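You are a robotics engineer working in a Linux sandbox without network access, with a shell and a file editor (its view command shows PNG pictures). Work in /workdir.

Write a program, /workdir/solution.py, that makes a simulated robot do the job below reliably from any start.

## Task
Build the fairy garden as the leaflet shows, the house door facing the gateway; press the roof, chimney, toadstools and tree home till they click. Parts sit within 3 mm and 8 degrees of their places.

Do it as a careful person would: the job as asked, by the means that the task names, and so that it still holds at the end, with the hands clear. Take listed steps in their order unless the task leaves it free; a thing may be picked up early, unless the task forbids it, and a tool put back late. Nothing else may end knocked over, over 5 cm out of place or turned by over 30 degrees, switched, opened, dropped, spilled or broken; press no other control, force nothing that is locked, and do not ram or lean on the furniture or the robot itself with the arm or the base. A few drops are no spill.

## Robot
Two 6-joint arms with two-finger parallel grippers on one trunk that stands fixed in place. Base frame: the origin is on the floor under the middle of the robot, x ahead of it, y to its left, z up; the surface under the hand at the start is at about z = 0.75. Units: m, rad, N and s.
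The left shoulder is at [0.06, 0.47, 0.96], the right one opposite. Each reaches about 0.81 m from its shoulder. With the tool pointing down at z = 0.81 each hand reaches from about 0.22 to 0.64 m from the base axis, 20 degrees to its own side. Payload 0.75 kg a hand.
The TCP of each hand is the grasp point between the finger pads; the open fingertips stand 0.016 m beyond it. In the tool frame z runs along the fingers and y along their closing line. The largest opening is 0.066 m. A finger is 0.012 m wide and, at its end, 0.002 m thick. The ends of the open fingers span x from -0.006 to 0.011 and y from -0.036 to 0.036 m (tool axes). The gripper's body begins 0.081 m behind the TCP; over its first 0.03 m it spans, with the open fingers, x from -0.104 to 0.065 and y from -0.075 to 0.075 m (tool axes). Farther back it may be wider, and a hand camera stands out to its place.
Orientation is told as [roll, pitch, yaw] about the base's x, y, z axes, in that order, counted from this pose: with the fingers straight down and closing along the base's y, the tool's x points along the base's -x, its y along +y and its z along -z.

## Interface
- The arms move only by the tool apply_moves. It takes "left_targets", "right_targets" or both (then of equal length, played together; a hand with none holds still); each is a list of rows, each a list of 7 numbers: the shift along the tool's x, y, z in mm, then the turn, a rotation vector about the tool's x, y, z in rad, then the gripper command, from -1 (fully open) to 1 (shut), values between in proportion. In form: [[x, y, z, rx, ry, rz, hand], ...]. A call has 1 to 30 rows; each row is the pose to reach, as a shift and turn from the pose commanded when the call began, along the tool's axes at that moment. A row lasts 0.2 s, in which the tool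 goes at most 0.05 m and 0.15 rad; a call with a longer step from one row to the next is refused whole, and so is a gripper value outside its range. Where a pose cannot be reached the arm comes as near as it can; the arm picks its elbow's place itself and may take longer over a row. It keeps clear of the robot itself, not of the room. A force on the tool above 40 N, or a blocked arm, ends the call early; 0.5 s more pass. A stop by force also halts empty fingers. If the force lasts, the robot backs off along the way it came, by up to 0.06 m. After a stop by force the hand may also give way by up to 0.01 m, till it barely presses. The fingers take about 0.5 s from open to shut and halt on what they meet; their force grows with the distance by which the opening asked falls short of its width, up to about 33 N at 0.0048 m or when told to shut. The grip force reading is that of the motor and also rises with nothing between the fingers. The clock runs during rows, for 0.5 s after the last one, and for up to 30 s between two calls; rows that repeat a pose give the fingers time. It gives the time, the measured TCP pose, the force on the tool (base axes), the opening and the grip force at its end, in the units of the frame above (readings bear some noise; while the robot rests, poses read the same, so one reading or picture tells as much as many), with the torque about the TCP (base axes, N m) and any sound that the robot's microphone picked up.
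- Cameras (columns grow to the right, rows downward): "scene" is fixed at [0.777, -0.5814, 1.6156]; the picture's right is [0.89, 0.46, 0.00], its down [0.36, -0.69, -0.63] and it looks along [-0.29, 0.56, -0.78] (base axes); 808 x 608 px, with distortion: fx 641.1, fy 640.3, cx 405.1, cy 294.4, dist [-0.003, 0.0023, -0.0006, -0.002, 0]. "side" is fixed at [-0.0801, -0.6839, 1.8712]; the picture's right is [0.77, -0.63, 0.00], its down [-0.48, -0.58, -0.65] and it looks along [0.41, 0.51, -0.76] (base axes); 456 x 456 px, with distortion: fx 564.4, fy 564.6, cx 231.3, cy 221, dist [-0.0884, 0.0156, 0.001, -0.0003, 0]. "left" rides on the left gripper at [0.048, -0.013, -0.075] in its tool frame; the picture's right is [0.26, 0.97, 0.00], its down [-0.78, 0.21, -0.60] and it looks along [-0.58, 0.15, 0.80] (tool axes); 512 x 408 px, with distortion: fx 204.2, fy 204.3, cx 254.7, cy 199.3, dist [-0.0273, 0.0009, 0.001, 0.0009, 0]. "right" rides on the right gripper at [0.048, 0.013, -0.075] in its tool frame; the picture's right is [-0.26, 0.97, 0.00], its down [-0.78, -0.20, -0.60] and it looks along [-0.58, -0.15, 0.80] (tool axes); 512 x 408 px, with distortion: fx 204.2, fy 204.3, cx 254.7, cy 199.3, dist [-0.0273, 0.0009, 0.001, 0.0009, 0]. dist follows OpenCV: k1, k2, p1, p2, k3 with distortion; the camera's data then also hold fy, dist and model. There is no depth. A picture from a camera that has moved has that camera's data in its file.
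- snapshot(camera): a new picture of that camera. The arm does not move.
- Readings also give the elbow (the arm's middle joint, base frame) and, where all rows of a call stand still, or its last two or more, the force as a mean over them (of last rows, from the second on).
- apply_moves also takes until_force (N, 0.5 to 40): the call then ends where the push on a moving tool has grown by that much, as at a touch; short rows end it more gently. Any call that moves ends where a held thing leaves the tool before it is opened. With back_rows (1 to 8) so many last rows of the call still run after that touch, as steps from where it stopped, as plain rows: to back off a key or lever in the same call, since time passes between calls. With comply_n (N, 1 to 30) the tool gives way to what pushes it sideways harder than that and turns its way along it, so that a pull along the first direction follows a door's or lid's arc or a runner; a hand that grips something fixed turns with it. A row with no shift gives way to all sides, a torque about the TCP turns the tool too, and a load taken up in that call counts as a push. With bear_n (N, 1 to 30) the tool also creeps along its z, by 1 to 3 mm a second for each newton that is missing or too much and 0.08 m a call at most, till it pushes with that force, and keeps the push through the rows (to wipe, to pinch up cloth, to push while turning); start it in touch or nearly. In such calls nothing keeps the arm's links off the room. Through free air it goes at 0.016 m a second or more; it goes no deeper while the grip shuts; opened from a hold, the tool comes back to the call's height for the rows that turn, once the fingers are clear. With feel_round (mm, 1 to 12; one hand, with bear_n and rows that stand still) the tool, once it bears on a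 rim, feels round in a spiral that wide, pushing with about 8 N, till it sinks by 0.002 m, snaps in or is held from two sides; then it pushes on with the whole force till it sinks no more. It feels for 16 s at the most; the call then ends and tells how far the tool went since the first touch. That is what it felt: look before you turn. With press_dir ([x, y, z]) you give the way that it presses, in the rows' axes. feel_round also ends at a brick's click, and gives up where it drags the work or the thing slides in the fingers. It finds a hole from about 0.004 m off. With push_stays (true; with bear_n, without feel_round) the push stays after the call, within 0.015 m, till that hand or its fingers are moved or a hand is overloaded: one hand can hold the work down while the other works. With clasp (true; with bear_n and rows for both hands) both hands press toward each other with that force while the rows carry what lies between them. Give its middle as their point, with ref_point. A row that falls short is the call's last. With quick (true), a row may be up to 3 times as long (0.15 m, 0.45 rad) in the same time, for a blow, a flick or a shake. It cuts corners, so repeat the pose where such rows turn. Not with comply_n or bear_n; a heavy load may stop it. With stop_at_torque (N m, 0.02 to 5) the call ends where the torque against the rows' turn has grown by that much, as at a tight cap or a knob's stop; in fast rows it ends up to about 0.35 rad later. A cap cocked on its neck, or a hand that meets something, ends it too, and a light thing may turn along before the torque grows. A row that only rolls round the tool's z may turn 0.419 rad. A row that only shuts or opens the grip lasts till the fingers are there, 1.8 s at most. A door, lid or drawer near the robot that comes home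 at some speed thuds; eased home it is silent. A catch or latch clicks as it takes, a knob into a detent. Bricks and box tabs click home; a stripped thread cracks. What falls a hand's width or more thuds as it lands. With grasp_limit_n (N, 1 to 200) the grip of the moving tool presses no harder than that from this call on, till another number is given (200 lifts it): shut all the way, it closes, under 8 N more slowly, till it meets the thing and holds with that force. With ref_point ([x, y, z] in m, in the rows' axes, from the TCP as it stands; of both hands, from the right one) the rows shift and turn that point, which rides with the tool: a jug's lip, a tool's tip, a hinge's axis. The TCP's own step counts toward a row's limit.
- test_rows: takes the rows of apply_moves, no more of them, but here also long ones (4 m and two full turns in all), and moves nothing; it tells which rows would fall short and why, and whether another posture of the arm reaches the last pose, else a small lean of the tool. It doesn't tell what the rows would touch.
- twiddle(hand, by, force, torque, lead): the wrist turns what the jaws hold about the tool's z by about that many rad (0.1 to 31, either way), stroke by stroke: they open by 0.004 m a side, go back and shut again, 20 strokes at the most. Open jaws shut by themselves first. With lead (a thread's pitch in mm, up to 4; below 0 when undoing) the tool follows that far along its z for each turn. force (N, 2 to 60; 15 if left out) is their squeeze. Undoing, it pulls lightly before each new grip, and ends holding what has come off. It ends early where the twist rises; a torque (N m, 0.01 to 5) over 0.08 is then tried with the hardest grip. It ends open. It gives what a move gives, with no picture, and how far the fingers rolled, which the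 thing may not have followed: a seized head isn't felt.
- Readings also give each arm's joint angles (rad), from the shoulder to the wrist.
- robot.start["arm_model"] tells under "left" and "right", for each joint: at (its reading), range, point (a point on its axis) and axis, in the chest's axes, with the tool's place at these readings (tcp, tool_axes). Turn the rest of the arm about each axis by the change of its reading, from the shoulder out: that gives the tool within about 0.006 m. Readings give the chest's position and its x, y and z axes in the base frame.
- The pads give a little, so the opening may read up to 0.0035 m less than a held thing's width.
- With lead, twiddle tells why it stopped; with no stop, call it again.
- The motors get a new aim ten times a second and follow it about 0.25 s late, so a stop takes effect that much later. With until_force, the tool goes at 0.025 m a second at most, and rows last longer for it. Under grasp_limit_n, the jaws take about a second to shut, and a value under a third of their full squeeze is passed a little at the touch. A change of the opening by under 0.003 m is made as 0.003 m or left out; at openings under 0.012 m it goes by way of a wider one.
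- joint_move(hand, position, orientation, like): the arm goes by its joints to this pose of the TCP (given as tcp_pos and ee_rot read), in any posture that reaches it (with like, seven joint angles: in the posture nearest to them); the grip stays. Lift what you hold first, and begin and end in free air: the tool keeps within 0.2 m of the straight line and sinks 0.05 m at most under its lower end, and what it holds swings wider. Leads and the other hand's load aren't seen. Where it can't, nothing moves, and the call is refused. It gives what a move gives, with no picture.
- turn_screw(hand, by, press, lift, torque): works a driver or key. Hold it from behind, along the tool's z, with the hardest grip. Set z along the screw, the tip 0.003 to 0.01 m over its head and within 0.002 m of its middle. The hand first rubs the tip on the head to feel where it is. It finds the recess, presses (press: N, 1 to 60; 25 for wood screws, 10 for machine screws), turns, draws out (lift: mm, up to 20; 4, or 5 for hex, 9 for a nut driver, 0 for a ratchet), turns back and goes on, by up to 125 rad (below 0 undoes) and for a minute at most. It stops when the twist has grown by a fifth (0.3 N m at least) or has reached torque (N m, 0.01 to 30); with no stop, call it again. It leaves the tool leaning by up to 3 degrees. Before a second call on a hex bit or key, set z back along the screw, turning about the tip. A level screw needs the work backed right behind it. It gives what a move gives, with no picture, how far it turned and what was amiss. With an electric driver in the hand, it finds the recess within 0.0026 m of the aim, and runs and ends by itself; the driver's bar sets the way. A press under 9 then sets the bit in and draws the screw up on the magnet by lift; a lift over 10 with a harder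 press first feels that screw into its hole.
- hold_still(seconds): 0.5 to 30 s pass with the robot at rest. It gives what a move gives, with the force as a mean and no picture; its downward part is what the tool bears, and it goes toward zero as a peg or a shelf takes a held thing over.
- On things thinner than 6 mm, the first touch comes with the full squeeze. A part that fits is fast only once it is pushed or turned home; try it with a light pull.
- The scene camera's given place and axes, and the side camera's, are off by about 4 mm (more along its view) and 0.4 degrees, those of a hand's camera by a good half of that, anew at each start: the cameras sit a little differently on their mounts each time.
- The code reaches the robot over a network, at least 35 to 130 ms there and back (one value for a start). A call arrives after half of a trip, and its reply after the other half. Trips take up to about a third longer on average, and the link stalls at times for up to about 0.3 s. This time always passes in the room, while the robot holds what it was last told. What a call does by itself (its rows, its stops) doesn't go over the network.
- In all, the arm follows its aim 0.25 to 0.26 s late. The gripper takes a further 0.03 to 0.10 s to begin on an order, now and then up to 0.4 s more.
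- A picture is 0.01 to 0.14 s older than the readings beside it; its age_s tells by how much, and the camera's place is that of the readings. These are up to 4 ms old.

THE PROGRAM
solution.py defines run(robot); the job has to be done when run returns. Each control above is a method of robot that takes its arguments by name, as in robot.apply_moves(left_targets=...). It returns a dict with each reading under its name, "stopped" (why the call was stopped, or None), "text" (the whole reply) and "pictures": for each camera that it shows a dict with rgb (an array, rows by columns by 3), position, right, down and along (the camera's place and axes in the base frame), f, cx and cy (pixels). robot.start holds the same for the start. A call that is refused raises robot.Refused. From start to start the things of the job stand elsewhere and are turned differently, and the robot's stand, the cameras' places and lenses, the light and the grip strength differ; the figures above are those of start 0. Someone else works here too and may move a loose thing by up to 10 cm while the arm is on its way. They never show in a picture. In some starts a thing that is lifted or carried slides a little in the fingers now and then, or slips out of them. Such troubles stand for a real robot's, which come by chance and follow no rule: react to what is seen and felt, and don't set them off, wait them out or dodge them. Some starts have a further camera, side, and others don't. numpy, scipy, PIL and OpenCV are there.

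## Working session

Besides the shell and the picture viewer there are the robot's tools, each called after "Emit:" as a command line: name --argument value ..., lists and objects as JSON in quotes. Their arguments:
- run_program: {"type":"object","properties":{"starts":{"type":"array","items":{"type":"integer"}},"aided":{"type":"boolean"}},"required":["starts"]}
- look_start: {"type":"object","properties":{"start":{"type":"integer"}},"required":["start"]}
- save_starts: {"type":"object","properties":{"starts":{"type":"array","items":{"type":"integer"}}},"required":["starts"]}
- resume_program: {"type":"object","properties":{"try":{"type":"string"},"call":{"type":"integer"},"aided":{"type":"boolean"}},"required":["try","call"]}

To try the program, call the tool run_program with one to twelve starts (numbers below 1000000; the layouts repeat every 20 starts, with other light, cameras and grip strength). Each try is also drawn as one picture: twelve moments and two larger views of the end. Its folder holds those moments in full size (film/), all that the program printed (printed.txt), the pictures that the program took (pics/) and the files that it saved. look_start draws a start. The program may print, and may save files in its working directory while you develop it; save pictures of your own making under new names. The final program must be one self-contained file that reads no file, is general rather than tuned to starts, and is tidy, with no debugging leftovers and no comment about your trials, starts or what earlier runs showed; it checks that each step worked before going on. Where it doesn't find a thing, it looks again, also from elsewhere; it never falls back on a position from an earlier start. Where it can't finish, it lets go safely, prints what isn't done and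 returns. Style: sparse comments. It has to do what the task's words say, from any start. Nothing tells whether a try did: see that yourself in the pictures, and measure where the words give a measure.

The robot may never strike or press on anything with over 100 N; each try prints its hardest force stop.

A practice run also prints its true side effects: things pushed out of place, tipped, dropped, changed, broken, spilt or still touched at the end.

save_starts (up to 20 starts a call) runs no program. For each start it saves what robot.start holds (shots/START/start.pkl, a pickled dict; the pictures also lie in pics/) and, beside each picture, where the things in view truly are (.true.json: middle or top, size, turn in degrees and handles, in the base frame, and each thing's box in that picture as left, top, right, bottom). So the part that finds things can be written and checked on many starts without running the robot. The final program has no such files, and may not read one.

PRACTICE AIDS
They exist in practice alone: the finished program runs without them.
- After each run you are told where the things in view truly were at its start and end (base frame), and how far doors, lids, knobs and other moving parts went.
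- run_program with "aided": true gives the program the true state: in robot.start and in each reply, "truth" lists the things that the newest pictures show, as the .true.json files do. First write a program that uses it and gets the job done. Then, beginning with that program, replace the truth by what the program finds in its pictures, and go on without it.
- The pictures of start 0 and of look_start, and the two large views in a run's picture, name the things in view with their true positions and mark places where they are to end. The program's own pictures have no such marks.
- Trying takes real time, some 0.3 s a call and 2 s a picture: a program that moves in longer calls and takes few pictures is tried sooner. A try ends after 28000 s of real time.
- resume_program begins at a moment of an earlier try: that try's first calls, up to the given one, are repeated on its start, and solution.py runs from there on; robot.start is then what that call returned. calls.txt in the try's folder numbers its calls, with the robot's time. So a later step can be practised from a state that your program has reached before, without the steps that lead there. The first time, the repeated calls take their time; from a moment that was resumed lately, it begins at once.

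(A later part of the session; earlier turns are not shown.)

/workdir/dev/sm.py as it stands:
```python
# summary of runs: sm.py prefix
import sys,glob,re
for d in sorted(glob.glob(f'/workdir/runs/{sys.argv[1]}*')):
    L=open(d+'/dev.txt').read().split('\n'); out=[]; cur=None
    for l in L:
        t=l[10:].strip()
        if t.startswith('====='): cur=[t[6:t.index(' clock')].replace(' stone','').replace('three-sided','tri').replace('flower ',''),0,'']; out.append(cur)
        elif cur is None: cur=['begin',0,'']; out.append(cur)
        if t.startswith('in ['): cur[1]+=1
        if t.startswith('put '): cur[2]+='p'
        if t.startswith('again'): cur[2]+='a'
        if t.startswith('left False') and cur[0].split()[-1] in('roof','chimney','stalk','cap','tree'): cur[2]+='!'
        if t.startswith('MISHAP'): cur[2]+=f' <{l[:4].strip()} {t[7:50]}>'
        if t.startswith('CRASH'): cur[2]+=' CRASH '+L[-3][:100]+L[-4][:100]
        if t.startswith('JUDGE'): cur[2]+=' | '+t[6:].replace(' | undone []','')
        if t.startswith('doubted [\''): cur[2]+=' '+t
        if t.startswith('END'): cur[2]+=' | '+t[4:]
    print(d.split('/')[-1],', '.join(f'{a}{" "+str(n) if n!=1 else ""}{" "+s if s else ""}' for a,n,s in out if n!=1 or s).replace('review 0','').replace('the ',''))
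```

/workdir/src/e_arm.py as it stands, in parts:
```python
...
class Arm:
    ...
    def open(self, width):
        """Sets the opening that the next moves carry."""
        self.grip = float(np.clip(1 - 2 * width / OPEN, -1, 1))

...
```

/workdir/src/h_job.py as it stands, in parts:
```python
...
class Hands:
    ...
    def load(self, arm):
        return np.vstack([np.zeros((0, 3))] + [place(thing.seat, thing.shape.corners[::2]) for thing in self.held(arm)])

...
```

```bash
cd /workdir && cat src/j_build.py
```

```text
# ---------------------------------------------------------------- building

BAY = np.array([0.365, 0.02, TABLE])
SPOTS = box(np.arange(0.27, 0.62, 0.03), np.arange(-0.33, 0.42, 0.03), [TABLE])
EASY = 5.0
SEARCH = level(np.vstack([np.zeros((3, 2)), polygon(1.2, 4), polygon(2.2, 6, phase=0.5)]), 0) * MM


def lane_gap(points, start, end):
    """How near the points come to the level line from start to end."""
    way = (end - start)[:2]
    offsets = (points - start)[:, :2]
    return norm(offsets - np.outer(np.clip(offsets @ way / max(way @ way, 1e-9), 0, 1), way)).min()


class Builder(Scout):
    def __init__(self, robot):
        super().__init__(robot)
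        self.moored, self.upset = None, False

    # ------------------------------------------------------------ planning

    def spots(self, part, room, rest):
        """Poses in which the part could be laid down that way, on a few roomy spots."""
        radii = np.maximum(part.shape.radius + np.array([-0.04, -0.025, -0.01, 0.01, 0.03, 0.05]), 0)
        rings = lathe(*product(radii, [0]), sides=16)
        taken = (room.sunk(SPOTS[:, None] + rings)[..., 2] > 0).reshape(len(SPOTS), len(radii), -1).mean(2)
        cost = taken @ (300, 300, 300, 100, 3, 2) + 3 * norm((SPOTS - BAY) * (1, 0.5, 0)) + norm(SPOTS - part.middle)
        for _ in range(7):
            spot = SPOTS[cost.argmin()]
            if cost.min() < 6:
                yield from yawed(spot, rest, np.pi / 8, part.kind.period(rest) or 0.1)
            cost[norm(SPOTS - spot) < 0.08] = np.inf

    def plan(self, part, goal, reserved=()):
        """The part's next move: to its goal or, if that is awkward, to a spot on the table from where it is easier."""
        kind, room = part.kind, self.room(part)

        def costs(pose):
            return {hand: grasp_costs(hand, kind, pose, room) for hand in HANDS}

        def best(taking, leaving):
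            return min((plain_move(hand, kind, taking[hand], leaving[hand]) for hand in HANDS), key=lambda move: move.cost)

        taking = costs(part.pose)
        leaving = {hand: np.where(kind.grasps[2] < 1.5, cost, np.inf) for hand, cost in costs(goal).items()}
        move = best(taking, leaving)
        cost = np.inf if reserved else move.cost
        log("direct", part.name, move.hand, move.cost, *(f"{hand} {taking[hand].min():.1f} {leaving[hand].min():.1f}" for hand in HANDS))  # dev
        if cost > EASY:
            spots = list(self.spots(part, self.room(part, reserved=reserved), kind.rests[0]))
            if min(each.min() for each in taking.values()) > BLOCKED:
                wedged = min((wedged_move(hand, kind, part.pose, taking[hand], room) for hand in HANDS), key=lambda move: move.cost)
                log("  wedged", wedged.hand, wedged.cost, gap(np.eye(4), wedged.slant) / MM, wedged.width, wedged.opening)  # dev
                if wedged.cost < min(each.min() for each in taking.values()):
                    cost, move, wedged.spots = 0, wedged, spots
            for pose in spots if cost else ():
                there = costs(pose)
                first = best(taking, there)
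                total = first.cost + (0 if reserved else 2) + min(best(there, leaving).cost, BLOCKED / 2 if reserved else np.inf)
                if total < cost:
                    cost, move, first.spots = total, first, [pose]
            log("  via", move.hand, cost, move.cost, move.spots and move.spots[0][:3, 3] / MM)  # dev
        if reserved and not move.spots and move.cost < BLOCKED:
            raise Mishap(f"there is no room to lay the {part.name} down")
        return move

    def take(self, part, goal, reserved=()):
        """Finds the part, frees it if need be and picks it up; lays it down again if that is the plan."""
        if part.seat is None:
            self.search(part)
        for rakes_left in (4, 3, 2, 1, 0):
            if part.base is None and not self.study(part):
                raise Mishap(f"the {part.name} isn't where it was")
            move = self.plan(part, goal, reserved)
            if move.cost < BLOCKED or part.base or not rakes_left or not self.rake(part):
                break
        if move.cost > BLOCKED + 8 or reserved and not move.spots:
            raise Mishap(f"the {part.name} can't be gripped")
        self.pick(part, move)
        if move.spots:
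            self.put(part, move.spots)

    # ------------------------------------------------------------ taking and leaving

    def hover(self, arm, tool, width):
        """Goes to a pose short of the tool's, with the fingers as wide as there is room for."""
        room, best = self.room(), (np.inf, None, None)
        for back, up, opening in product((BACK, 0.06), (0, 0.015, 0.035), (OPEN, (OPEN + width) / 2, width)):
            pose = shifted(backed(tool, back), up * Z)
            near = np.clip(room.sunk(place(pose, skin(opening)))[:, 2].max() + 10, 0, None)
            cost = strain(solve(arm.hand, pose)) + 0.3 * near + 30 * (back + up + OPEN - opening)
            best = min(best, (cost, pose, opening), key=lambda option: option[0])
        if best[1] is None:
            raise Mishap("out of reach")
        self.park(self.other(arm))
        arm.open(best[2])
        self.travel(arm, solve(arm.hand, best[1]))

    def reach(self, arm, tool, opening):
        arm.fingers(opening)
        arm.go(backed(tool, 0.03), step=0.012, ease=(1,))
        arm.go(backed(tool, 0.012), step=0.009, learn=1)
        arm.approach(np.eye(4), tool, tool[:3, 2])

    def aim(self, arm, part, grasp, opening):
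        """Hovers short of the grasp, corrects the arm by a look at the part and gives the part's pose."""
        self.hover(arm, part.pose @ grasp, opening)
        view = self.look(arm)
        fit = self.refit(part, [view], (4, 4, 3), np.multiply(self.freedom(part), 0.6))
        if fit.score < 0.45:
            if part.base is self.rack:
                if part.missed:
                    part.lose()
                self.lost = part.missed = not part.missed
            raise Mishap(f"the {part.name} has moved")
        seen = place(fit.pose, part.shape.middle)[0]
        shift, sight = part.middle - seen, seen - view.eye
        # the apparent size tells the height less well than the arm does, save for a roof that may stand on its block
        trusted = shift[2] if part.kind is ROOF else np.clip(shift[2] / 2, -2.5 * MM, 2.5 * MM)
        arm.correct(frame(pos=shift - (shift[2] - trusted) * sight / sight[2]))
        log("  aim", fit.score, shift / MM)  # dev
        return shifted(fit.pose, shift)

    def rake(self, part):
        """Draws a part away from what it lies against with the shut fingertips, if they get at it."""
        cost, hand, tool, way = raking(part.shape, part.pose, self.room(part))
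        log("rake", hand, cost, way, (place(tool, np.array([PAD, 0, TIP]))[0] - part.middle) / MM)  # dev
        if cost > BLOCKED + 8:
            return False
        arm, grasp = self.arms[hand], inverse(part.pose) @ tool
        self.reach(arm, self.aim(arm, part, grasp, 0) @ grasp, 0)
        arm.go(shifted(arm.pose, 0.02 * way), step=0.003, learn=0)
        arm.go(shifted(arm.pose, 0.03 * Z), step=0.01)
        part.settle(shifted(part.pose, 0.012 * way))
        return True

    def pick(self, part, move):
        arm, opening = self.arms[move.hand], move.opening
        tool = self.aim(arm, part, move.grasp @ move.slant, opening) @ move.grasp
        self.reach(arm, tool @ move.slant, opening)
        arm.close_in(move.width)
        off, support = gap(np.eye(4), inverse(tool) @ arm.pose), part.base
        arm.fingers(0)
        log("pick", part.name, arm.hand, "tilt", np.degrees(np.arccos(-tool[2, 2])), "off", off / MM, "width", arm.width / MM, move.width / MM)  # dev
        if abs(arm.width + 1.2 * MM - move.width) > 3.5 * MM:
            self.let_go(arm, opening)
            raise Mishap(f"the {part.name} isn't between the fingers")
        part.base, part.askew = arm, False
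        part.seat = part.gripped = inverse(move.grasp @ twisted(np.eye(4), off * (1, 0, 1, 0, 1, 0)))
        taken = arm.pose
        arm.go(shifted(taken, 0.025 * Z), step=0.01)
        if support and not self.stays(support, arm):
            arm.go(taken, step=0.008)
            part.settle(support.pose @ RACKED[part.name], support)
            self.let_go(arm, opening)
            self.lost = True
            raise Mishap(f"the {part.name} sticks in the rack")

    def stays(self, support, arm):
        fit = self.refit(support, [self.look(arm)], (4, 4, 1.5), (0.3, 0.3, 1))
        log("  stays", fit.score, fit.count, fit.surprise, gap(support.pose, fit.pose) / MM)  # dev
        return fit.score > 0.35 or fit.count < 60

    def let_go(self, arm, opening):
        arm.relax()
        arm.fingers(opening)
        arm.go(backed(arm.pose, BACK), step=0.012)

    def berth(self, part, poses, turns=None):
        """The pose among these, or their like, in which the held part is best left; and the cost of that."""
        poses = np.reshape(poses, (-1, 1, 4, 4)) @ part.kind.turns[:turns if part.kind.even else 1]
        costs = tool_costs(part.base.hand, poses @ inverse(part.seat), opening_for(part.base.width), self.room())
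        return poses.reshape(-1, 4, 4)[costs.argmin()], costs.min()

    def put(self, part, spots=None):
        """Lays the held part down in one of these poses, else wherever there is room, else just as it hangs."""
        arm, room = part.base, self.room()
        hanging = resting(part.shape, DOWN @ part.seat[:3, :3])
        for poses in (spots or [], *(list(self.spots(part, room, rest)) for rest in (part.kind.rests[0], hanging))):
            pose, cost = self.berth(part, poses) if poses else (None, np.inf)
            if cost < BLOCKED + 8:
                break
        if cost == np.inf:
            raise Mishap(f"there is no room to lay the {part.name} down")
        self.park(self.other(arm))
        self.travel(arm, solve(arm.hand, shifted(pose, 0.025 * Z) @ inverse(part.seat)))
        arm.go(shifted(pose, 0.008 * Z) @ inverse(part.seat), step=0.01, learn=1)
        arm.approach(part.seat, shifted(pose, -0.003 * Z))
        log("put", part.name, gap(pose, part.pose) / MM, arm.force)  # dev
        part.settle(grounded(part.shape, part.pose))
        self.let_go(arm, opening_for(arm.width + 2 * MM))

    # ------------------------------------------------------------ the saucer

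    def mind_saucer(self):
        """Sees to it that the saucer is known and stands where both hands reach all of it."""
        for _ in range(4):
            if self.lost:
                self.empty_hands()
                self.survey()
            elif self.astray:
                self.circle_saucer()
            if self.moored is not None and norm((self.saucer.middle - self.moored)[:2]) < 0.025:
                return
            self.empty_hands()
            self.fetch_saucer()
        raise Mishap("the saucer can't be brought within reach")

    def fetch_saucer(self):
        """Pulls the saucer by its rim toward the bay, if that is worth it, after clearing its way."""
        start, best = self.saucer.pose[:3, 3], (np.inf, None, None)
        around = [thing for thing in self.known(self.saucer) if thing.base is None]
        outlines = [np.vstack([np.linspace(hull, np.roll(hull, 1, 0), 8).reshape(-1, 3) for hull in
                               [thing.corners[ConvexHull(thing.corners[:, :2]).vertices]]]) for thing in around]
        for spot in [start, *(BAY + shifts(0.075, 0.015) + 0.055 * X)]:
            blocking = [thing for thing, outline in zip(around, outlines)
                        if lane_gap(outline, start, spot) < min(0.146, lane_gap(outline, start, start) - 0.002)]
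            cost = (norm((spot - BAY) / 0.03) ** 2 + 3 * (spot is not start)
                    + sum(50 if thing.kind in (None, BLOCK) else 1.5 for thing in blocking))
            best = min(best, (cost, spot, blocking), key=lambda option: option[0])
        _, spot, blocking = best
        log("bay", start / MM, spot / MM, best[0], [thing.name for thing in blocking])  # dev
        if spot is not start:
            end = shifted(self.saucer.pose, spot - start)
            lane = [np.vstack([centre + lathe((0.145, 0.03)) for centre in (start, spot)])]
            for part in blocking:
                self.take(part, end @ frame(pos=0.03 * Z), lane)
            self.drag(end)
        self.moored, self.astray = spot, True

    def drag(self, end):
        start, room, best = self.saucer.pose, self.room(self.saucer), (np.inf, None, None)
        way = unit(end[:3, 3] - start[:3, 3])
        for arm, side, tilt in product(self.arms.values(), (1, -1), np.arange(-0.6, 0.65, 0.1)):
            grasp = (inverse(start) @ pointing(start[:3, 3] + 0.1234 * way + 0.0325 * Z, heading(way) + side * np.pi / 2, tilt)
                     @ frame(pos=(-PAD, 0, 0.002 - TIP)))
            tools = np.array([start, end]) @ grasp
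            cost = np.sum(strain(solve(arm.hand, tools)) + room.crowding(tools, np.full(2, 0.022))) + 3 * tilt ** 2
            best = min(best, (cost, arm, grasp), key=lambda option: option[0])
        _, arm, grasp = best
        if arm is None:
            raise Mishap("the saucer is out of reach")
        self.hover(arm, start @ grasp, 0.022)
        self.locate(arm)
        self.reach(arm, start @ grasp, 0.022)
        arm.close_in(0.006)
        arm.fingers(0)
        log("rim", arm.hand, best[0], arm.width / MM, gap(start @ grasp, arm.pose) / MM)  # dev
        try:
            for _ in range(2 if 2 * MM < arm.width < 10 * MM else 0):
                pull = np.clip(norm(gap(arm.pose, end @ grasp)[:2]) / MM, 0, 10)
                arm.go(end @ grasp, step=0.015, learn=0, forces=np.outer((0.5, 1), pull * way))
                log("  dragged", gap(end @ grasp, arm.pose) / MM, arm.force, arm.width / MM)  # dev
                if norm(gap(end @ grasp, arm.pose)[:2]) < 0.015:
                    break
        finally:
            self.saucer.settle(shifted(start, gap(start @ grasp, arm.pose)[:3] * (1, 1, 0)))
            self.astray = True
            self.let_go(arm, 0.022)

    # ------------------------------------------------------------ fitting a part

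    def sight(self, part, base, seat, cameras):
        """Measures how the part sits in the fingers, and gives the true pose of its seat on the base."""
        arm, goal, part.seat = part.base, base.pose @ seat, part.gripped
        views = self.locate(*cameras)
        axes, slack, turned = arm.pose[:3, :3], ((2, 0.7, 2), (0.7, 1.2 if part.kind.steady else 3, 0.7)), False
        if part.kind is HOUSE:
            angle = self.door_turn(part, part.pose, views) or 0
            if abs(angle) > 0.08:
                part.gripped, turned = part.seat @ frame(about(Z, angle)), True
            part.seat, up = part.gripped, part.pose[:3, 2]
            axes, slack = np.c_[np.cross(axes[:, 1], up), axes[:, 1], up], (slack[0], (0.7, 1.2, 3))
        fit = self.refit(part, views[:1], *slack, axes)
        turned |= bool((fit.score < 0.65 or fit.surprise > 4) and self.regain(part, views))
        if part.kind in STALKS and part.ends < 0.3 and self.tell_ends(part, views):
            part.gripped, turned = part.seat, True
        found = self.triangulate(views, {part: part.doubt(*slack, axes)})
        pose, score = found[part]
        log("  in hand", round(score, 2), gap(part.pose, pose) @ np.kron(np.eye(2), axes) / MM, gap(base.pose, found[base][0])[:3] / MM)  # dev
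        if score < 0.45:
            raise Mishap(f"the {part.name} has slipped in the fingers")
        part.settle(pose, arm)
        if turned and self.berth(part, goal, 1)[1] > BLOCKED + 10:
            raise Mishap(f"the {part.name} has turned in the fingers")
        return found[base][0] @ seat

    def enter(self, part, base, seat, depth, cameras):
        """Tries gently for the hole, a little farther aside after each miss; gives how far the part is from home."""
        arm = part.base
        goal = self.sight(part, base, seat, cameras)
        for aside in SEARCH:
            def over(height):
                return shifted(goal, aside + (depth + height * MM) * Z)

            for height in (22, 14):
                arm.go(over(height) @ inverse(part.seat), step=0.006, learn=1)
            arm.approach(part.seat, over(7))
            goal = self.sight(part, base, seat, cameras)
            off = gap(over(7), part.pose)
            if norm(off[:2]) > 3.5 * MM or norm(off[3:]) > 0.05 or off[2] < -4 * MM:
                log("  again", off / MM)  # dev
                continue
            arm.approach(part.seat, over(1))
            log("  at", aside[:2] / MM, gap(over(0), part.pose) / MM, report(self, part))  # dev
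            for steer in (0.4, 0, 0):
                arm.creep(part.seat, over(0), -Z, STEP, steer)
            left = gap(goal, part.pose)[2]
            log("  in", gap(goal, part.pose) / MM, arm.force)  # dev
            if left < depth - 3 * MM or arm.clicked:
                return left
            arm.go(shifted(arm.pose, 0.012 * Z), step=0.006)
        raise Mishap(f"the {part.name} doesn't go in")

    def insert(self, part, base, seat, depth):
        arm, watcher = part.base, self.other(part.base)
        goal, cost = self.berth(part, base.pose @ seat)
        if cost > BLOCKED + 8:
            return self.put(part)
        seat, entry = inverse(base.pose) @ goal, shifted(goal, depth * Z)
        self.park(watcher)
        self.travel(arm, solve(arm.hand, shifted(entry, 0.018 * Z) @ inverse(part.seat)))
        points = place(entry, lathe((0.008, 0.003), (0.008, 0.012), (0.02, 0.003), sides=6))
        bearing = heading(points.mean(0) - arm.camera(arm.q)[:3, 3])
        cameras = [arm, watcher][:1 + self.vantage(watcher, points, 0.15, crosswise(bearing), [part, base])]
        arm.clicked = False
        left = self.enter(part, base, seat, depth, cameras)
        part.settle(base.pose @ seat, base)
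        part.checked = False
        try:
            arm.press(range(8, 28, 3) if part.clicks else [4], max(left, 0) + 3 * MM)
        finally:
            part.clicked = arm.clicked
        self.let_go(arm, opening_for(arm.width + 2 * MM))
        self.check(part, cameras)

    def inspect(self, part, views):
        """The fitted part's true pose, and how well it shows there."""
        pose, score = self.triangulate(views, {part: part.doubt((1, 1, 2), (1.5, 1.5, 3))})[part]
        if part.kind is HOUSE:
            angle = self.door_turn(part, pose, views)
            pose, score = (pose, 0) if angle is None else (pose @ frame(about(Z, angle * (abs(angle) > 0.08))), score)
        log("  left", part.clicked, round(score, 2), gap(part.pose, pose) / MM, report(self, part))  # dev
        return pose, score

    def sits(self, part, views):
        """Whether the views show the part in its place, and its pose in them."""
        limits = (3.5 * MM, 8 * MM, 0.15, np.inf) if part.clicks else (2.5 * MM, 2.5 * MM, 0.09, 0.05 if part.kind is HOUSE else 0.1)
        pose, score = self.inspect(part, views)
        shift, turning = place(pose, part.shape.middle)[0] - part.middle, gap(part.pose, pose)[3:]
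        errors = norm(shift[:2]), shift[2], norm(turning[:2]), abs(turning[2]) * (not part.kind.round)
        return score > 0.55 and np.all(np.less(errors, limits)), pose

    def watch(self, points, distance, bearing, without):
        """Brings the cameras to two sides of the points; gives the arms that got there."""
        cameras = []
        for arm in self.arms.values():
            dislike = crosswise(bearing) if cameras else sloping(0.75, bearing)
            cameras += [arm] * self.vantage(arm, points, distance, dislike, without)
        return cameras

    def check(self, part, cameras=()):
        """Makes sure that the part sits in its place, by more looks if need be; if not, it counts as loose again."""
        for aside in (0, -0.6, 0.7):
            if aside or not cameras:
                cameras = self.watch(part.corners[::3], 0.15, heading(part.middle - SHOULDER["left"]) + aside, [part])
            part.checked, pose = self.sits(part, self.locate(*cameras))
            if part.checked:
                return
        if not any(thing.base is part for thing in self.things):
            part.settle(pose)
            part.clicked, part.askew = False, True
        raise Mishap(f"the {part.name} doesn't sit right")

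    def press_home(self, part):
        """Presses on the part's top with both fingertips."""
        corners, room = part.shape.corners, self.room(part)
        top = place(part.pose, corners[norm(corners[:, :2]) > 2.8 * MM, 2].max() * Z)[0]
        tools = pointing(top, *np.array(list(product(np.arange(24) * np.pi / 12, (-0.2, 0, 0.2)))).T) @ frame(pos=(-PAD, 0, -TIP))
        costs = np.array([tool_costs(hand, tools, 0.012, room) + 20 * (1 + tools[:, 2, 2]) for hand in HANDS])
        if costs.min() > BLOCKED:
            raise Mishap(f"the {part.name} can't be pressed")
        hand, best = np.unravel_index(costs.argmin(), costs.shape)
        arm = self.arms[HANDS[hand]]
        self.hover(arm, tools[best], 0.007)
        seen = place(self.inspect(part, self.locate(arm))[0] @ inverse(part.pose), top)[0]
        self.reach(arm, shifted(tools[best], seen - top - MM * Z), 0.007)
        arm.clicked = False
        try:
            arm.press(range(8, 33, 4), 6 * MM)
        finally:
            part.clicked = arm.clicked
        self.let_go(arm, 0.007)
        self.check(part, [arm])

    def install(self, part, base, seat, depth):
        for _ in range(7):
            self.mind_saucer()
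            if isinstance(part.base, Arm):
                self.insert(part, base, seat, depth)
            elif part.base is not base:
                self.empty_hands()
                self.take(part, base.pose @ seat)
            elif not part.checked:
                self.check(part)
            elif not part.home:
                self.press_home(part)
            else:
                return
        raise Mishap(f"the {part.name} can't be brought home")

    def review(self):
        """Looks the whole garden over; a part that doesn't show in its place has to be checked again."""
        self.empty_hands()
        self.mind_saucer()
        doubted = [thing for thing in self.things if thing.checked]
        for aside in (0.5, -0.5, 0):
            if doubted:
                bearing = heading(self.saucer.middle - SHOULDER["left"]) + aside
                views = self.locate(*self.watch(np.array([part.middle for part in doubted]), 0.2, bearing, doubted))
                doubted = [part for part in doubted if not self.sits(part, views)[0]]
        log("doubted", [part.name for part in doubted])  # dev
        for part in doubted:
            part.checked = False

    def empty_hands(self):
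        for arm in self.arms.values():
            for part in self.held(arm):
                self.put(part)

    def recover(self):
        """Brings both hands clear after a mishap."""
        for arm in self.arms.values():
            arm.relax()
            for part in self.held(arm) if arm.width < 2 * MM else ():
                part.lose()
            if norm(arm.joints - PARKED[arm.hand]) > 0.2:
                if not self.held(arm):
                    arm.fingers(opening_for(arm.width))
                arm.follow(arm.between(arm.joints, raised(arm.hand, arm.joints, 0.03), 0.4))
        for arm in self.arms.values():
            self.park(arm)

    def persist(self, tries, action, *arguments):
        for _ in range(tries):
            try:
                if self.upset:
                    self.recover()
                self.upset = False
                action(*arguments)
                return True
            except Mishap as mishap:
                log("MISHAP", mishap)  # dev
                self.upset = True
                self.lost |= "force" in str(mishap) or "blocked" in str(mishap)
        return False

    def begin(self):
        for arm in self.arms.values():
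            arm.swing(forward(arm.hand, PARKED[arm.hand]))

    def undone(self):
        return [name for name, *_ in STEPS if not self.named[name].home]

    def build(self):
        for attempt in range(3 * self.persist(5, self.mind_saucer)):
            for name, _, base, seat, depth, _ in STEPS:
                if name in self.undone() and base not in self.undone():
                    checkpoint(self, name)  # dev
                    self.persist(4, self.install, self.named[name], self.named[base], seat, depth * MM)
            if attempt < 2:
                checkpoint(self, "review")  # dev
                self.persist(3, self.review)
            if not self.undone():
                return

    def end(self):
        self.persist(3, self.empty_hands)
        for arm in self.arms.values():
            self.persist(3, self.park, arm)


def run(robot):
    cv2.setNumThreads(1)
    builder = Builder(robot)
    try:
        builder.persist(3, builder.begin)
        builder.build()
    finally:
        builder.end()
    undone = builder.undone()
    print("Not done: " + ", ".join(undone) if undone else "The garden is built.")
```

```bash
cd /workdir && python dev/sm.py 031 | cut -c1-220 | head -90
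```

```text
031_start66 begin 0  <58 stopped in row 1 (left hand): held thin>pp, round 2, square 2, tri p <306 stopped in row 1 (right hand): held thi>p, roof  <435 stopped in row 1 (right hand): held thi> <453 stopped in row 1 (rig
031_start73 begin 0 pppp, roof  <372 stopped in row 1 (right hand): held thi>, chimney 6, short stalk p, tree 2 p, fence 2 2,   | OK | clock 1425.50 cpu 135 MB 323
031_start75 begin 0 pp, round a, square 3  <183 stopped in row 1 (right hand): held thi> <202 stopped in row 1 (right hand): held thi>a, tri 0  <300 stopped in row 1 (right hand): held thi> <319 stopped in row 1 (right h
031_start77 begin 0 p <74 stopped in row 1 (right hand): held thi>p, tri 2, chimney 2 p, tall stalk p, short stalk  <579 short stalk can't be gripped>p <678 stopped in row 1 (left hand): held thin>p, tree  <886 stopped i
031_start79 begin 0  <41 three-sided stone has moved> <67 stopped in row 1 (left hand): held thin> <89 stopped in row 1 (left hand): held thin> <109 stopped in row 1 (left hand): held thin> <129 stopped in row 1 (left ha
031_start80 begin 0  <50 stopped in row 1 (right hand): held thi>p, round  <138 saucer isn't where it was>p, square 2, house 2 p, chimney 2, tall stalk 2  <525 stopped in row 1 (left hand): held thin> <544 stopped in row
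031_start81 begin 0, square 2 ppp <201 square stone can't be brought home>, chimney p, tall stalk p <485 stopped in row 1 (left hand): held thin>, short stalk 2 p, red cap  <636 stopped in row 1 (right hand): held thi>, 
031_start82 begin 0  <53 stopped in row 1 (left hand): held thin>p <87 saucer isn't where it was> <127 stopped in row 1 (right hand): held thi> <145 stopped in row 1 (right hand): held thi> <163 stopped in row 1 (right h
```

```bash
cd /workdir && cat src/e_arm.py; sed -n 1,200p runs/031_start79/dev.txt | grep -v "^ *[0-9]* p[0-9]* *\(lead\|fit\)" | cut -c1-200 | sed -n '/^ *5[0-9] /,/^ *9[0-9] /p' | head -30
```

```text
# ---------------------------------------------------------------- arms

SAG = np.array([0, 2.7, 3.3, 12, 3, 0]) / 1000
PLAY = np.array([4.5, 11.5, 8, 3, 3, 3]) / 1000
STEP = 3 * MM
STIFFNESS = np.array([72, 230, 235, 37, 68, 11])
# one standard deviation of the joints' zero, their give under gravity, and the camera's mounting
FLAWS = np.r_[0.03, 0.01, 0.01, 0.05, 0.03, 0.05, 1e-5, 0.001, 0.001, 0.004, 0.004, 0.003, [0.002] * 3, [0.004] * 3]


class Mishap(Exception):
    """A step didn't go as planned."""


class Arm:
    """One arm: keeps track of the commanded pose, and makes up for the joints' zero, sag and friction."""

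    def __init__(self, robot, hand):
        self.robot, self.hand = robot, hand
        self.flaws, self.bias, self.way, self.grip = np.zeros(len(FLAWS)), np.zeros(6), np.zeros(6), -1.0
        self.clicked = False
        self.note(robot.start)
        self.command = forward(hand, self.q)
        self.mount = inverse(self.command) @ camera_pose(robot.start["pictures"][hand])

    def note(self, reply):
        hand = self.hand
        self.clicked |= any(sound in str(reply.get("heard")) for sound in ("snap", "click"))
        q = np.delete(reply[hand + "_joint angles"], 2) * ((-1, 1, 1, -1, 1, -1) if hand == "left" else 1)
        rot = Rotation.from_euler("xyz", reply[hand + "_ee_rot"]).as_matrix()
        weight = np.array([3.5] * 3 + [0.6] * 3)
        slope = jacobian(hand, q) * weight[:, None]
        off = gap(forward(hand, q), frame(rot @ DOWN, reply[hand + "_tcp_pos"])) * weight
        self.q = q + np.linalg.solve(slope.T @ slope + np.eye(6), slope.T @ off)
        self.width, self.force = reply[hand + "_width"], np.array(reply[hand + "_wrist_force"])

    def error(self, q, flaws=None):
        flaws, bias = (self.flaws, self.bias) if flaws is None else (flaws, 0)
        return bias + flaws[:6] + flaws[6:12] * weight_load(self.hand, q)

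    def camera(self, q, flaws=None):
        mount = twisted(self.mount, (self.flaws if flaws is None else flaws)[12:])
        return forward(self.hand, q + self.error(q, flaws)) @ mount

    def correct(self, change):
        """Takes note that, about here, the tool truly is at change @ pose."""
        slope = jacobian(self.hand, self.joints)
        self.bias = self.bias + np.linalg.solve(slope, gap(self.pose, change @ self.pose))

    @property
    def joints(self):
        return self.q + self.error(self.q)

    @property
    def pose(self):
        return forward(self.hand, self.joints)

    def send(self, poses, **options):
        """Commands these poses, with more rows between those that lie too far apart."""
        if not np.all(np.isfinite(poses)):
            raise Mishap("out of reach")
        rows = []
        for before, pose in zip([self.command, *poses], poses):
            change = gap(before, pose)
            count = int(max(norm(change[:3]) / 0.048, norm(change[3:]) / 0.145)) + 1
            rows += [twisted(before, change * (k + 1) / count) for k in range(count)]
        for batch in (np.array(rows[k:k + 30]) for k in range(0, len(rows), 30)):
            steps = inverse(self.command) @ batch
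            targets = np.column_stack([steps[:, :3, 3] / MM, rotvec(steps[:, :3, :3]), np.full(len(steps), self.grip)])
            try:
                reply = self.robot.apply_moves(**{self.hand + "_targets": targets.tolist()}, **options)
            except self.robot.Refused as refusal:
                raise Mishap(str(refusal)) from refusal
            self.note(reply)
            self.command = batch[-1]
            short = np.array(re.findall(r"short by ([\d.]+) m and ([\d.]+) rad", reply["text"]), float).reshape(-1, 2)
            if reply["stopped"] or np.any(short > (0.008, 0.06)):
                self.way = np.zeros(6)
                self.command = self.order(self.q)
                raise Mishap(reply["stopped"] or "a move fell short")

    def order(self, q):
        return forward(self.hand, q - SAG * weight_load(self.hand, q) + PLAY * self.way)

    def follow(self, path, learn=0.6, ease=(0.5, 0.8, 0.94, 1), forces=np.zeros((1, 3))):
        """Moves through these true joint angles, leaning on with the forces, which are spread over the rows.

        In free air, learn tells how far the result corrects the command."""
        if not np.all(np.isfinite(path)):
            raise Mishap("out of reach")
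        goals = np.vstack([self.q, path - self.error(path - self.error(path))])
        goals = np.vstack([goals[:-1], goals[-2] + np.outer(ease, goals[-1] - goals[-2])])
        give, poses = forces @ jacobian(self.hand, self.q)[:3] / STIFFNESS, []
        for k, (before, goal) in enumerate(zip(goals, goals[1:])):
            self.way = np.clip(self.way + (goal - before) / 0.0005, -1, 1)
            poses.append(self.order(goal + give[min(k, len(give) - 1)]))
        self.send(poses)
        self.command = twisted(self.command, learn * gap(self.command, self.order(self.q)))

    def relax(self):
        """Stays put, and no longer leans on anything."""
        self.way = np.zeros(6)
        self.send([self.order(self.q)])

    def between(self, start, end, speed=1.0):
        """Joint angles at an even pace from start to end."""
        if not np.all(np.isfinite(end)):
            raise Mishap("out of reach")
        ends = forward(self.hand, start + np.linspace(0, 1, 9)[:, None] * (end - start))
        steps = np.array([gap(a, b) for a, b in zip(ends, ends[1:])])
        count = int(8 * max(norm(steps[:, :3]).max() / 0.036, norm(steps[:, 3:]).max() / 0.115) / speed) + 1
        return start + np.arange(1, count + 1)[:, None] / count * (end - start)

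    def line(self, start, end, step=0.025):
        change = gap(start, end)
        count = int(max(norm(change[:3]) / step, norm(change[3:]) / 0.1)) + 1
        return solve(self.hand, np.array([twisted(start, change * (k + 1) / count) for k in range(count)]))

    def go(self, pose, step=0.025, **options):
        self.follow(self.line(self.pose, pose, step), **options)

    def swing(self, pose):
        self.follow(self.between(self.joints, solve(self.hand, pose)))

    def creep(self, held, goal, way, step, steer=0.7):
        """One short step along the way; the wrist, which has little friction, steers the held frame toward the goal."""
        pose = self.pose
        now, wrist = (pose @ held)[:3, 3], place(pose, -PALM * Z)[0]
        off, lever = goal[:3, 3] - now, now - wrist
        swing = steer * np.cross(lever, off - way * (off @ lever) / (way @ lever)) / (lever @ lever)
        change = np.linalg.solve(jacobian(self.hand, self.joints), np.r_[way * step + np.cross(swing, pose[:3, 3] - wrist), swing])
        orders = solve(self.hand, self.command) + change
        orders[0] = self.q[0] + change[0] + PLAY[0] * np.clip(change[0] / 0.001, -1, 1)
        self.send([forward(self.hand, orders)])

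    def approach(self, held, goal, way=-Z):
        """Creeps along the way till the held frame is at the goal."""
        def left():
            return (goal - self.pose @ held)[:3, 3] @ way

        count = max(1, round(left() / STEP))
        for k in range(count):
            self.creep(held, goal, way, min(left() / (count - k), 1.4 * STEP), 0.5 if k else 0.8)

    def press(self, forces, most):
        """Presses down harder and harder, till a click is heard or the hand has sunk by most."""
        start = self.pose[2, 3]
        for force in forces:
            if self.clicked or start - self.pose[2, 3] > most:
                break
            self.follow(self.joints[None], learn=0, ease=(1, 1, 1), forces=np.outer((0.85, 1), -force * Z))
            log("  press", force, (start - self.pose[2, 3]) / MM, self.force, self.clicked)  # dev
        self.relax()

    def open(self, width):
        """Sets the opening that the next moves carry."""
        self.grip = float(np.clip(1 - 2 * width / OPEN, -1, 1))

    def fingers(self, width):
        self.open(width)
        self.send([self.command])

    def close_in(self, width):
        """Narrows the fingers by small steps till they touch a thing this wide; a blow would wedge or fling it."""
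        for opening in width + np.array([6, 2.5, -1]) * MM:
            if opening < self.width - 3 * MM:
                self.fingers(opening)

    def screens(self):
        pose = self.pose
        return [(FINGER, pose @ frame(np.diag([1.0, side, 1]), side * self.width / 2 * Y)) for side in (1, -1)] + [(BODY, pose)]


def camera_spread(view, pose, shift, turning):
    """A thing's apparent motion when the camera is that far off."""
    return spread(shift, turning, view.pose[:3, 3] - pose[:3, 3])


def calibrate(arms, sightings, marks):
    """Fits both arms' flaws and the landmarks' poses to sightings (hand, readings, landmark, camera in its frame, weight)."""
    count = len(FLAWS)

    def unpack(x):
        moves = x[2 * count:].reshape(-1, 3) * (0.01, 0.01, 0.05)
        return x[:2 * count].reshape(2, count) * FLAWS, np.array(
            [twisted(pose, np.r_[dx, dy, 0, 0, 0, yaw]) for pose, (dx, dy, yaw) in zip(marks, moves)])

    groups = [[np.array(column) for column in zip(*(s[1:] for s in sightings if s[0] == hand))] for hand in HANDS]

    def misfit(x):
        flaws, poses = unpack(x)
        out = [x]
        for hand, flaw, group in zip(HANDS, flaws, groups):
            if group:
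                q, mark, seen, weight = group
                off = seen @ inverse(arms[hand].camera(q, flaw)) @ poses[mark]
                out.append(np.einsum("nij,nj->ni", weight, np.c_[off[:, :3, 3], rotvec(off[:, :3, :3])]).ravel())
        return np.concatenate(out)

    start = np.concatenate([arms[hand].flaws / FLAWS for hand in HANDS] + [np.zeros(3 * len(marks))])
    result = least_squares(misfit, start, loss="soft_l1", f_scale=3, max_nfev=8)
    flaws, poses = unpack(result.x)
    for hand, flaw in zip(HANDS, flaws):
        arms[hand].flaws = flaw
    return list(poses)


def sighting_weight(view, fit):
    """Turns a landmark's misfit, in its own frame, into standard deviations."""
    slack = camera_spread(view, fit.pose, 0.0002, 0.001)
    info = fit.info + np.diag([1e2] * 3 + [1.0] * 3)
    return np.linalg.cholesky(np.linalg.inv(np.linalg.inv(info) + slack @ slack.T)).T @ np.kron(np.eye(2), fit.pose[:3, :3])
  50 p20  study three-sided stone 0.66/401 0.65/413
  52 p21  study three-sided stone 1.47/80 0.78/353
  54 p22  study three-sided stone 1.37/5
  54 p22  direct three-sided stone left 0.12 left 0.1 0.0 right 0.1 0.0
  54 p22    via left 0.14 0.13 [303.8 238.4 750.0]
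  57 p23    aim 0.60 [-4.6 -2.0 -3.0]
  67 p23  STOP stopped in row 1 (left hand): the held thing left the tool; the commanded pose is now the measured one
  67 p23  MISHAP stopped in row 1 (left hand): the held thing left the tool; the commanded pose is now the measured one
  72 p23  bay [545.5 93.1 750.0] [360.0 20.0 750.0] 10.53 ['three-sided stone', 'tall stalk', 'short stalk', 'red cap', 'orange cap']
  74 p24  study three-sided stone 1.14/2 0.83/292 0.68/380
  76 p25  study three-sided stone 1.39/1 0.64/363 0.45/284
  76 p25  direct three-sided stone left 0.05 left 0.0 0.0 right 0.0 0.0
  76 p25    via left 0.06 0.05 [303.8 238.4 750.0]
  79 p26    aim 0.61 [-2.0 -1.3 -2.9]
  89 p26  STOP stopped in row 1 (left hand): the held thing left the tool; the commanded pose is now the measured one
  89 p26  MISHAP stopped in row 1 (left hand): the held thing left the tool; the commanded pose is now the measured one
  94 p26  bay [545.5 93.1 750.0] [360.0 20.0 750.0] 10.53 ['three-sided stone', 'tall stalk', 'short stalk', 'red cap', 'orange cap']
```

```bash
cd /workdir && cat dev/t4.py; cat dev/rec.py; cat > dev/t8.py <<'E'
import sys,pickle,glob,numpy as np
run,a,b=sys.argv[1],int(sys.argv[2]),int(sys.argv[3])
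L=pickle.load(open(glob.glob(f'/workdir/runs/{run}/*log*.pkl')[0],'rb'))
L=L['log'] if isinstance(L,dict) else L
for i,c in enumerate(L[a:b],a):
    k,r=c['k'],c['r']
    for h in ('left','right'):
        if h+'_targets' in k:
            t=np.array(k[h+'_targets']); print(i,h,len(t),np.round(t[-1,:3],1),'cmd %.1f'%((1-t[-1,6])*33),'w %.1f'%(r[h+'_width']*1000),'gf',r[h+'_grasp_force'],'t',r['clock'],(r['stopped'] or '')[:50])
E
ls runs/031_start79 | head; python dev/t8.py 031_start79 60 70; python dev/t8.py 031_start79 84 91
```

```text
from src import *
run,h,a,b=sys.argv[1],sys.argv[2],int(sys.argv[3]),int(sys.argv[4])
s,L=load(run); prev=None; lever=float(sys.argv[5])*MM
for i in range(a,b):
    c=L[i]; r=c['r']
    if c['name']!='apply_moves': print(i,'look'); continue
    if h+'_targets' not in c['k']: continue
    P=read_pose(r,h); q=solve(h,P); tip=P[:3,3]-lever*Z if prev is None else place(P,off)[0]
    if prev is None: off=place(inverse(P),tip)[0]; prev=tip,q; print('q',q)
    print(i,len(c['k'][h+'_targets']),((tip-prev[0])/MM).round(1),((q-prev[1])*1000).round(1),np.array(r[h+'_wrist_force']))
    prev=tip,q
from src import *
import src
def strip(r):
    r=dict(r); r['pictures']={c:{k:v for k,v in p.items() if k!='rgb'} for c,p in r.get('pictures',{}).items()}; return r
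class Rec:
    def __init__(s,robot): s.r=robot; s.start=robot.start; s.log=[]; s.last=robot.start; s.tag=''; s.extra={}; s.Refused=robot.Refused; s.truth=robot.start.get('truth'); s.known={}; s.base=0; s.keys=set(robot.start); s.learn(robot.start)
    def learn(s,r):
        if r.get('truth'):
            s.truth=r['truth']
    def __getattr__(s,name):
        def call(**k):
            r=getattr(s.r,name)(**k)
            if 'clock' in r: s.last=strip(r)
            s.learn(r)
            s.log.append(dict(name=name,k=k,r=strip(r),last=s.last,tag=s.tag))
            if r.get('stopped'): print(s.base+len(s.log),'STOP',r['stopped'])
            for key in r:
                if key not in s.keys and not any(w in key for w in ('truth','joints allow','taken','mean force','stopped in')): print('   #',s.base+len(s.log),key,r[key])
            return r
        return call
    def dump(s): pickle.dump((s.start,s.log),open('log.pkl','wb')); pickle.dump(s.extra,open('extra.pkl','wb'))
def okq(q): return (q[...,2]>0.45)&(q[...,2]<2.6)&(q[...,1]<1.2)&(q[...,4]>0.3)&(q[...,4]<2.1)&(np.abs(q[...,3])<2.0)&(np.abs(q[...,5])<2.8)
def look_pose(arm,point,dist,az,tilt,lean=0.25):
    M=pointing(np.zeros(3),az,tilt); ray=np.array([-np.sin(lean),0,np.cos(lean)])
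    return shifted(M,point-place(M,arm.mount[:3,3]+ray*dist)[...,0,:])
def snap(R,arm):
    p=R.snapshot(camera=arm.hand)['pictures'][arm.hand]; q=solve(arm.hand,camera_pose(p)@inverse(arm.mount)); v=View(p,arm.camera(q),arm.screens()[:2]); v.q=q; return v
def home(h): return pointing([0.3,0.36 if h=='left' else -0.36,0.98],-0.4 if h=='left' else 0.4,0.1)
def calib(R,arms,S,hands=HANDS,sg=None,views=((0.3,0,0.3,0.2),(0.26,0.9,0.5,0.2),(0.26,-0.9,0.5,0.2),(0.22,-0.4,0.3,0.45),(0.22,0.5,0.3,0.45),(0.32,0,0.55,0.3))):
    sg=sg or []; ep=len(S)-1
    for h in hands:
        a=arms[h]; a.bias=np.zeros(6); n=0; c=S[-1][:3,3]+[0,0,0.03]; az0=heading(c-SHOULDER[h])
        for d,az,tilt,lean in views:
            for extra in np.arange(0,0.6,0.05):
                M=look_pose(a,c+unit((SHOULDER[h]-c)*[1,1,0])*extra*0.2,d,az0+az,tilt+extra*0.3,lean)
                if okq(solve(h,M)) and M[2,3]>0.86: break
            else: continue
            a.swing(M); v=snap(R,a); f=seek(SAUCER,S[-1],camera_spread(v,S[-1],*((0.008,0.05) if n==0 else (0.004,0.015))),[v])
            if f.score>0.6 and f.count>60: n+=1; sg.append((h,v.q,ep,inverse(f.pose)@v.pose,sighting_weight(v,f))); S,r=calibrate(arms,sg,S)
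        a.go(shifted(a.pose,[0,0,0.02])); a.swing(home(h)); print(h,n,a.flaws*1000)
    return S,sg
def tru(R,name): return [t for t in R.truth if t['name']==name][0]
def tpose(t,z=TABLE): return frame(about(Z,np.radians(t['yaw'])),[*t['centre'][:2],z])
TRUE={'round stone':'round stepping stone','square stone':'square stepping stone','three-sided stone':'three-sided stepping stone','house':'pot house','roof':'house roof','chimney':'chimney','tall stalk':'tall stalk','short stalk':'short stalk','red cap':'red toadstool cap','orange cap':'orange toadstool cap','flower pot':'little flower pot','gateway':'garden gateway','fence':'fence panel'}
SHEET=[]
def watch_seek(R):
    old=src.seek
    def seek(shape,start,basis,views,others=(),**k):
        f=old(shape,start,basis,views,others,**k)
        for v in views[:3]:
            if shape is not SAUCER or 1: SHEET.append(overlay(v,[(shape,f.pose)],270,text=f'{R.base+len(R.log)} {R.tag} {f.score:.2f} n{f.count} s{f.surprise:.1f}',others=others))
        return f
    src.seek=seek
def sheet(name):
    if SHEET: cv2.imwrite(name+'.jpg',grid(SHEET,6)[...,::-1],[1,90]); SHEET.clear()
calls.txt
dev.txt
extra.pkl
film
film.png
fits.pkl
log.pkl
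pics
printed.txt
solution.py
```

```bash
cd /workdir && sed -i "s/L=L\['log'\] if isinstance(L,dict) else L/L=L[1]/" dev/t8.py && python dev/t8.py 031_start79 60 70; python dev/t8.py 031_start79 84 91; echo; grep -c "pick " runs/031*/dev.txt; grep -c "STOP.*held thing" runs/031*/dev.txt runs/028*/dev.txt
```

```text
60 left 1 [3.2 2.5 3.6] cmd 37.6 w 38.0 gf 0.1 t 129.5 
61 left 1 [-0.1  1.5  4. ] cmd 37.6 w 38.0 gf 0.0 t 130.3 
62 left 1 [0.6 1.  4.2] cmd 37.6 w 38.0 gf 0.0 t 131.1 
63 left 1 [-0.1 -1.   2.2] cmd 37.6 w 38.0 gf 0.1 t 132.1 
64 left 1 [0. 0. 0.] cmd 30.6 w 31.1 gf 0.1 t 133.1 
65 left 1 [0. 0. 0.] cmd 27.1 w 27.1 gf 0.1 t 134.3 
66 left 1 [0. 0. 0.] cmd 23.6 w 23.3 gf 24.2 t 136.2 stopped in row 1 (left hand): the held thing left 
67 left 1 [0. 0. 0.] cmd 23.6 w 23.3 gf 24.9 t 137.0 
68 left 1 [0. 0. 0.] cmd 36.3 w 36.3 gf 0.0 t 137.8 
69 left 6 [  4.3  -3.5 -38.4] cmd 36.3 w 36.3 gf 0.0 t 139.6 
84 left 1 [-0.5  0.5  3.7] cmd 37.6 w 38.0 gf 0.1 t 166.4 
85 left 1 [-0.6  0.2  3.5] cmd 37.6 w 38.0 gf 0.1 t 167.2 
86 left 1 [0. 0. 0.] cmd 30.6 w 31.1 gf 0.1 t 168.2 
87 left 1 [0. 0. 0.] cmd 27.1 w 27.1 gf 0.1 t 169.0 
88 left 1 [0. 0. 0.] cmd 23.6 w 23.3 gf 24.3 t 170.9 stopped in row 1 (left hand): the held thing left 
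89 left 1 [0. 0. 0.] cmd 23.6 w 23.3 gf 23.9 t 171.7 
90 left 1 [0. 0. 0.] cmd 36.3 w 36.3 gf 0.1 t 172.7 

runs/031_start66/dev.txt:62
runs/031_start73/dev.txt:22
runs/031_start75/dev.txt:22
runs/031_start77/dev.txt:22
runs/031_start79/dev.txt:0
runs/031_start80/dev.txt:21
runs/031_start81/dev.txt:22
runs/031_start82/dev.txt:1
runs/031_start66/dev.txt:9
runs/031_start73/dev.txt:1
runs/031_start75/dev.txt:15
runs/031_start77/dev.txt:3
runs/031_start79/dev.txt:4
runs/031_start80/dev.txt:4
runs/031_start81/dev.txt:2
runs/031_start82/dev.txt:4
runs/028_start65/dev.txt:0
runs/028_start66/dev.txt:1
runs/028_start67/dev.txt:0
runs/028_start71/dev.txt:0
runs/028_start73/dev.txt:1
runs/028_start75/dev.txt:1
runs/028_start76/dev.txt:0
runs/028_start77/dev.txt:0
runs/028_start78/dev.txt:0
runs/028_start79/dev.txt:0
```

```bash
cd /workdir && cat dev/x_close.py | cut -c1-220; python - <<'E'
import pickle,numpy as np
s,L=pickle.load(open('/workdir/runs/031_start79/log.pkl','rb'))
for i in range(63,69): r=L[i]['r']; print(i,r['left_tcp_pos'],r['left_ee_rot'],r['left_wrist_force'])
print(L[66]['r']['text'][:600])
E
for r in 66 73 75 77 80 81 82; do python - $r <<'E'
import pickle,numpy as np,sys
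s,L=pickle.load(open(f'/workdir/runs/031_start{sys.argv[1]}/log.pkl','rb'))
o=[]
for i,c in enumerate(L):
    if 'held thing' in (c['r'].get('stopped') or ''):
        h='left' if 'left_targets' in c['k'] else 'right'; t=np.array(c['k'][h+'_targets'])
        o.append(f"{i}:{len(t)} cmd{(1-t[-1,6])*33:.1f} w{c['r'][h+'_width']*1000:.1f} f{c['r'][h+'_grasp_force']:.0f}")
print(sys.argv[1],' | '.join(o[:9]))
E
done
```

```text
import os; os.environ['OMP_NUM_THREADS']=os.environ['OPENBLAS_NUM_THREADS']='1'
import sys; sys.path.insert(0,'/workdir/dev')
import pickle,numpy as np
MODE=open('/workdir/dev/mode.txt').read().strip()
def show(tag,r):
    T=[t for t in r.get('truth') or [] if ('fence' in t['name'] or 'gateway' in t['name']) and t['centre'][1]>0.2]
    print(tag,r['clock'],(np.array(r['left_tcp_pos'])*1000).round(1),r['left_ee_rot'],r['left_wrist_force'],r['left_width'],r['left_grasp_force'],[(*(np.array(t['centre'])*1000).round(1).tolist(),t['yaw'],t['tilt']) for 
def run(robot):
    show('s',robot.start)
    g=lambda w:1-2*w/66
    row=lambda w,z=0:[0,0,z,0,0,0,g(w)]
    if MODE=='plain': show('c',robot.apply_moves(left_targets=[row(0)]))
    if MODE=='limit':
        show('c',robot.apply_moves(left_targets=[row(0)],grasp_limit_n=7))
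        show('c',robot.apply_moves(left_targets=[row(0)],grasp_limit_n=200))
    if MODE=='stage':
        for w in (13,9,6,3,0): show(w,robot.apply_moves(left_targets=[row(w)]))
    for k in range(3): show('up',robot.apply_moves(left_targets=[row(0,-8)]))
63 [0.3633, -0.0089, 0.7756] [-0.017, 0.091, 0.771] [-1.2, 1.9, 1.1]
64 [0.3628, -0.01, 0.7755] [-0.02, 0.096, 0.773] [-0.4, 0.6, 0.6]
65 [0.3625, -0.0095, 0.7754] [-0.016, 0.094, 0.771] [-2.1, 2.6, 1.1]
66 [0.3626, -0.0103, 0.7754] [-0.019, 0.096, 0.772] [1.5, -2.6, 1.4]
67 [0.3627, -0.0103, 0.7754] [-0.019, 0.096, 0.772] [2.1, -2.6, 1.7]
68 [0.362, -0.0101, 0.7752] [-0.016, 0.098, 0.773] [-1.7, 0.6, 0.4]
clock: 136.2
left_tcp_pos: [0.3626, -0.0103, 0.7754]
left_ee_rot: [-0.019, 0.096, 0.772]
left_wrist_force: [1.5, -2.6, 1.4]
left_mean force: [-1.43, 2.25, 0.96]
left_moment: [0.05, 0.0, 0.0]
left_width: 0.0233
left_grasp_force: 24.2
left_joint angles: [0.976, 0.963, 0.0, 0.974, 0.099, 1.169, 1.71]
left_elbow: [0.217, 0.2381, 1.082]
right_tcp_pos: [0.3002, -0.3656, 0.9797]
right_ee_rot: [-0.045, -0.114, 0.41]
right_wrist_force: [0.7, 0.2, -0.5]
right_mean force: [1.18, 1.34, 0.06]
right_moment: [-0.01, 0.0, 0.01]
right_width: 0.0659
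right_grasp_force: 0.0
right_joint angles: [0.447, -0.354, 0.0
66 57:1 cmd13.8 w13.5 f26 | 305:1 cmd23.6 w23.5 f24 | 434:1 cmd57.0 w56.5 f24 | 452:1 cmd57.0 w56.5 f24 | 619:1 cmd13.8 w13.5 f24 | 845:27 cmd0.0 w0.0 f18 | 1009:26 cmd0.0 w0.0 f21 | 1064:10 cmd0.0 w0.0 f21 | 1744:5 cmd0.0 w0.0 f20
73 371:1 cmd57.0 w56.5 f25
75 182:1 cmd21.0 w20.9 f29 | 201:1 cmd21.0 w20.9 f30 | 299:1 cmd23.6 w23.3 f29 | 318:1 cmd23.6 w23.3 f29 | 338:1 cmd23.6 w23.3 f29 | 357:1 cmd23.6 w23.3 f29 | 587:1 cmd13.8 w13.4 f29 | 1083:1 cmd23.6 w23.3 f29 | 1102:1 cmd23.6 w23.3 f29
77 73:1 cmd39.0 w38.9 f31 | 677:1 cmd13.8 w13.5 f30 | 885:1 cmd11.0 w10.9 f33
80 49:1 cmd39.0 w38.6 f28 | 524:1 cmd53.5 w53.5 f28 | 543:1 cmd53.5 w53.5 f28 | 544:1 cmd53.5 w53.5 f28
81 484:1 cmd13.8 w13.5 f30 | 635:1 cmd39.0 w38.5 f31
82 52:1 cmd13.8 w13.3 f30 | 126:1 cmd23.6 w23.3 f31 | 144:1 cmd23.6 w23.3 f31 | 162:1 cmd23.6 w23.3 f30
```

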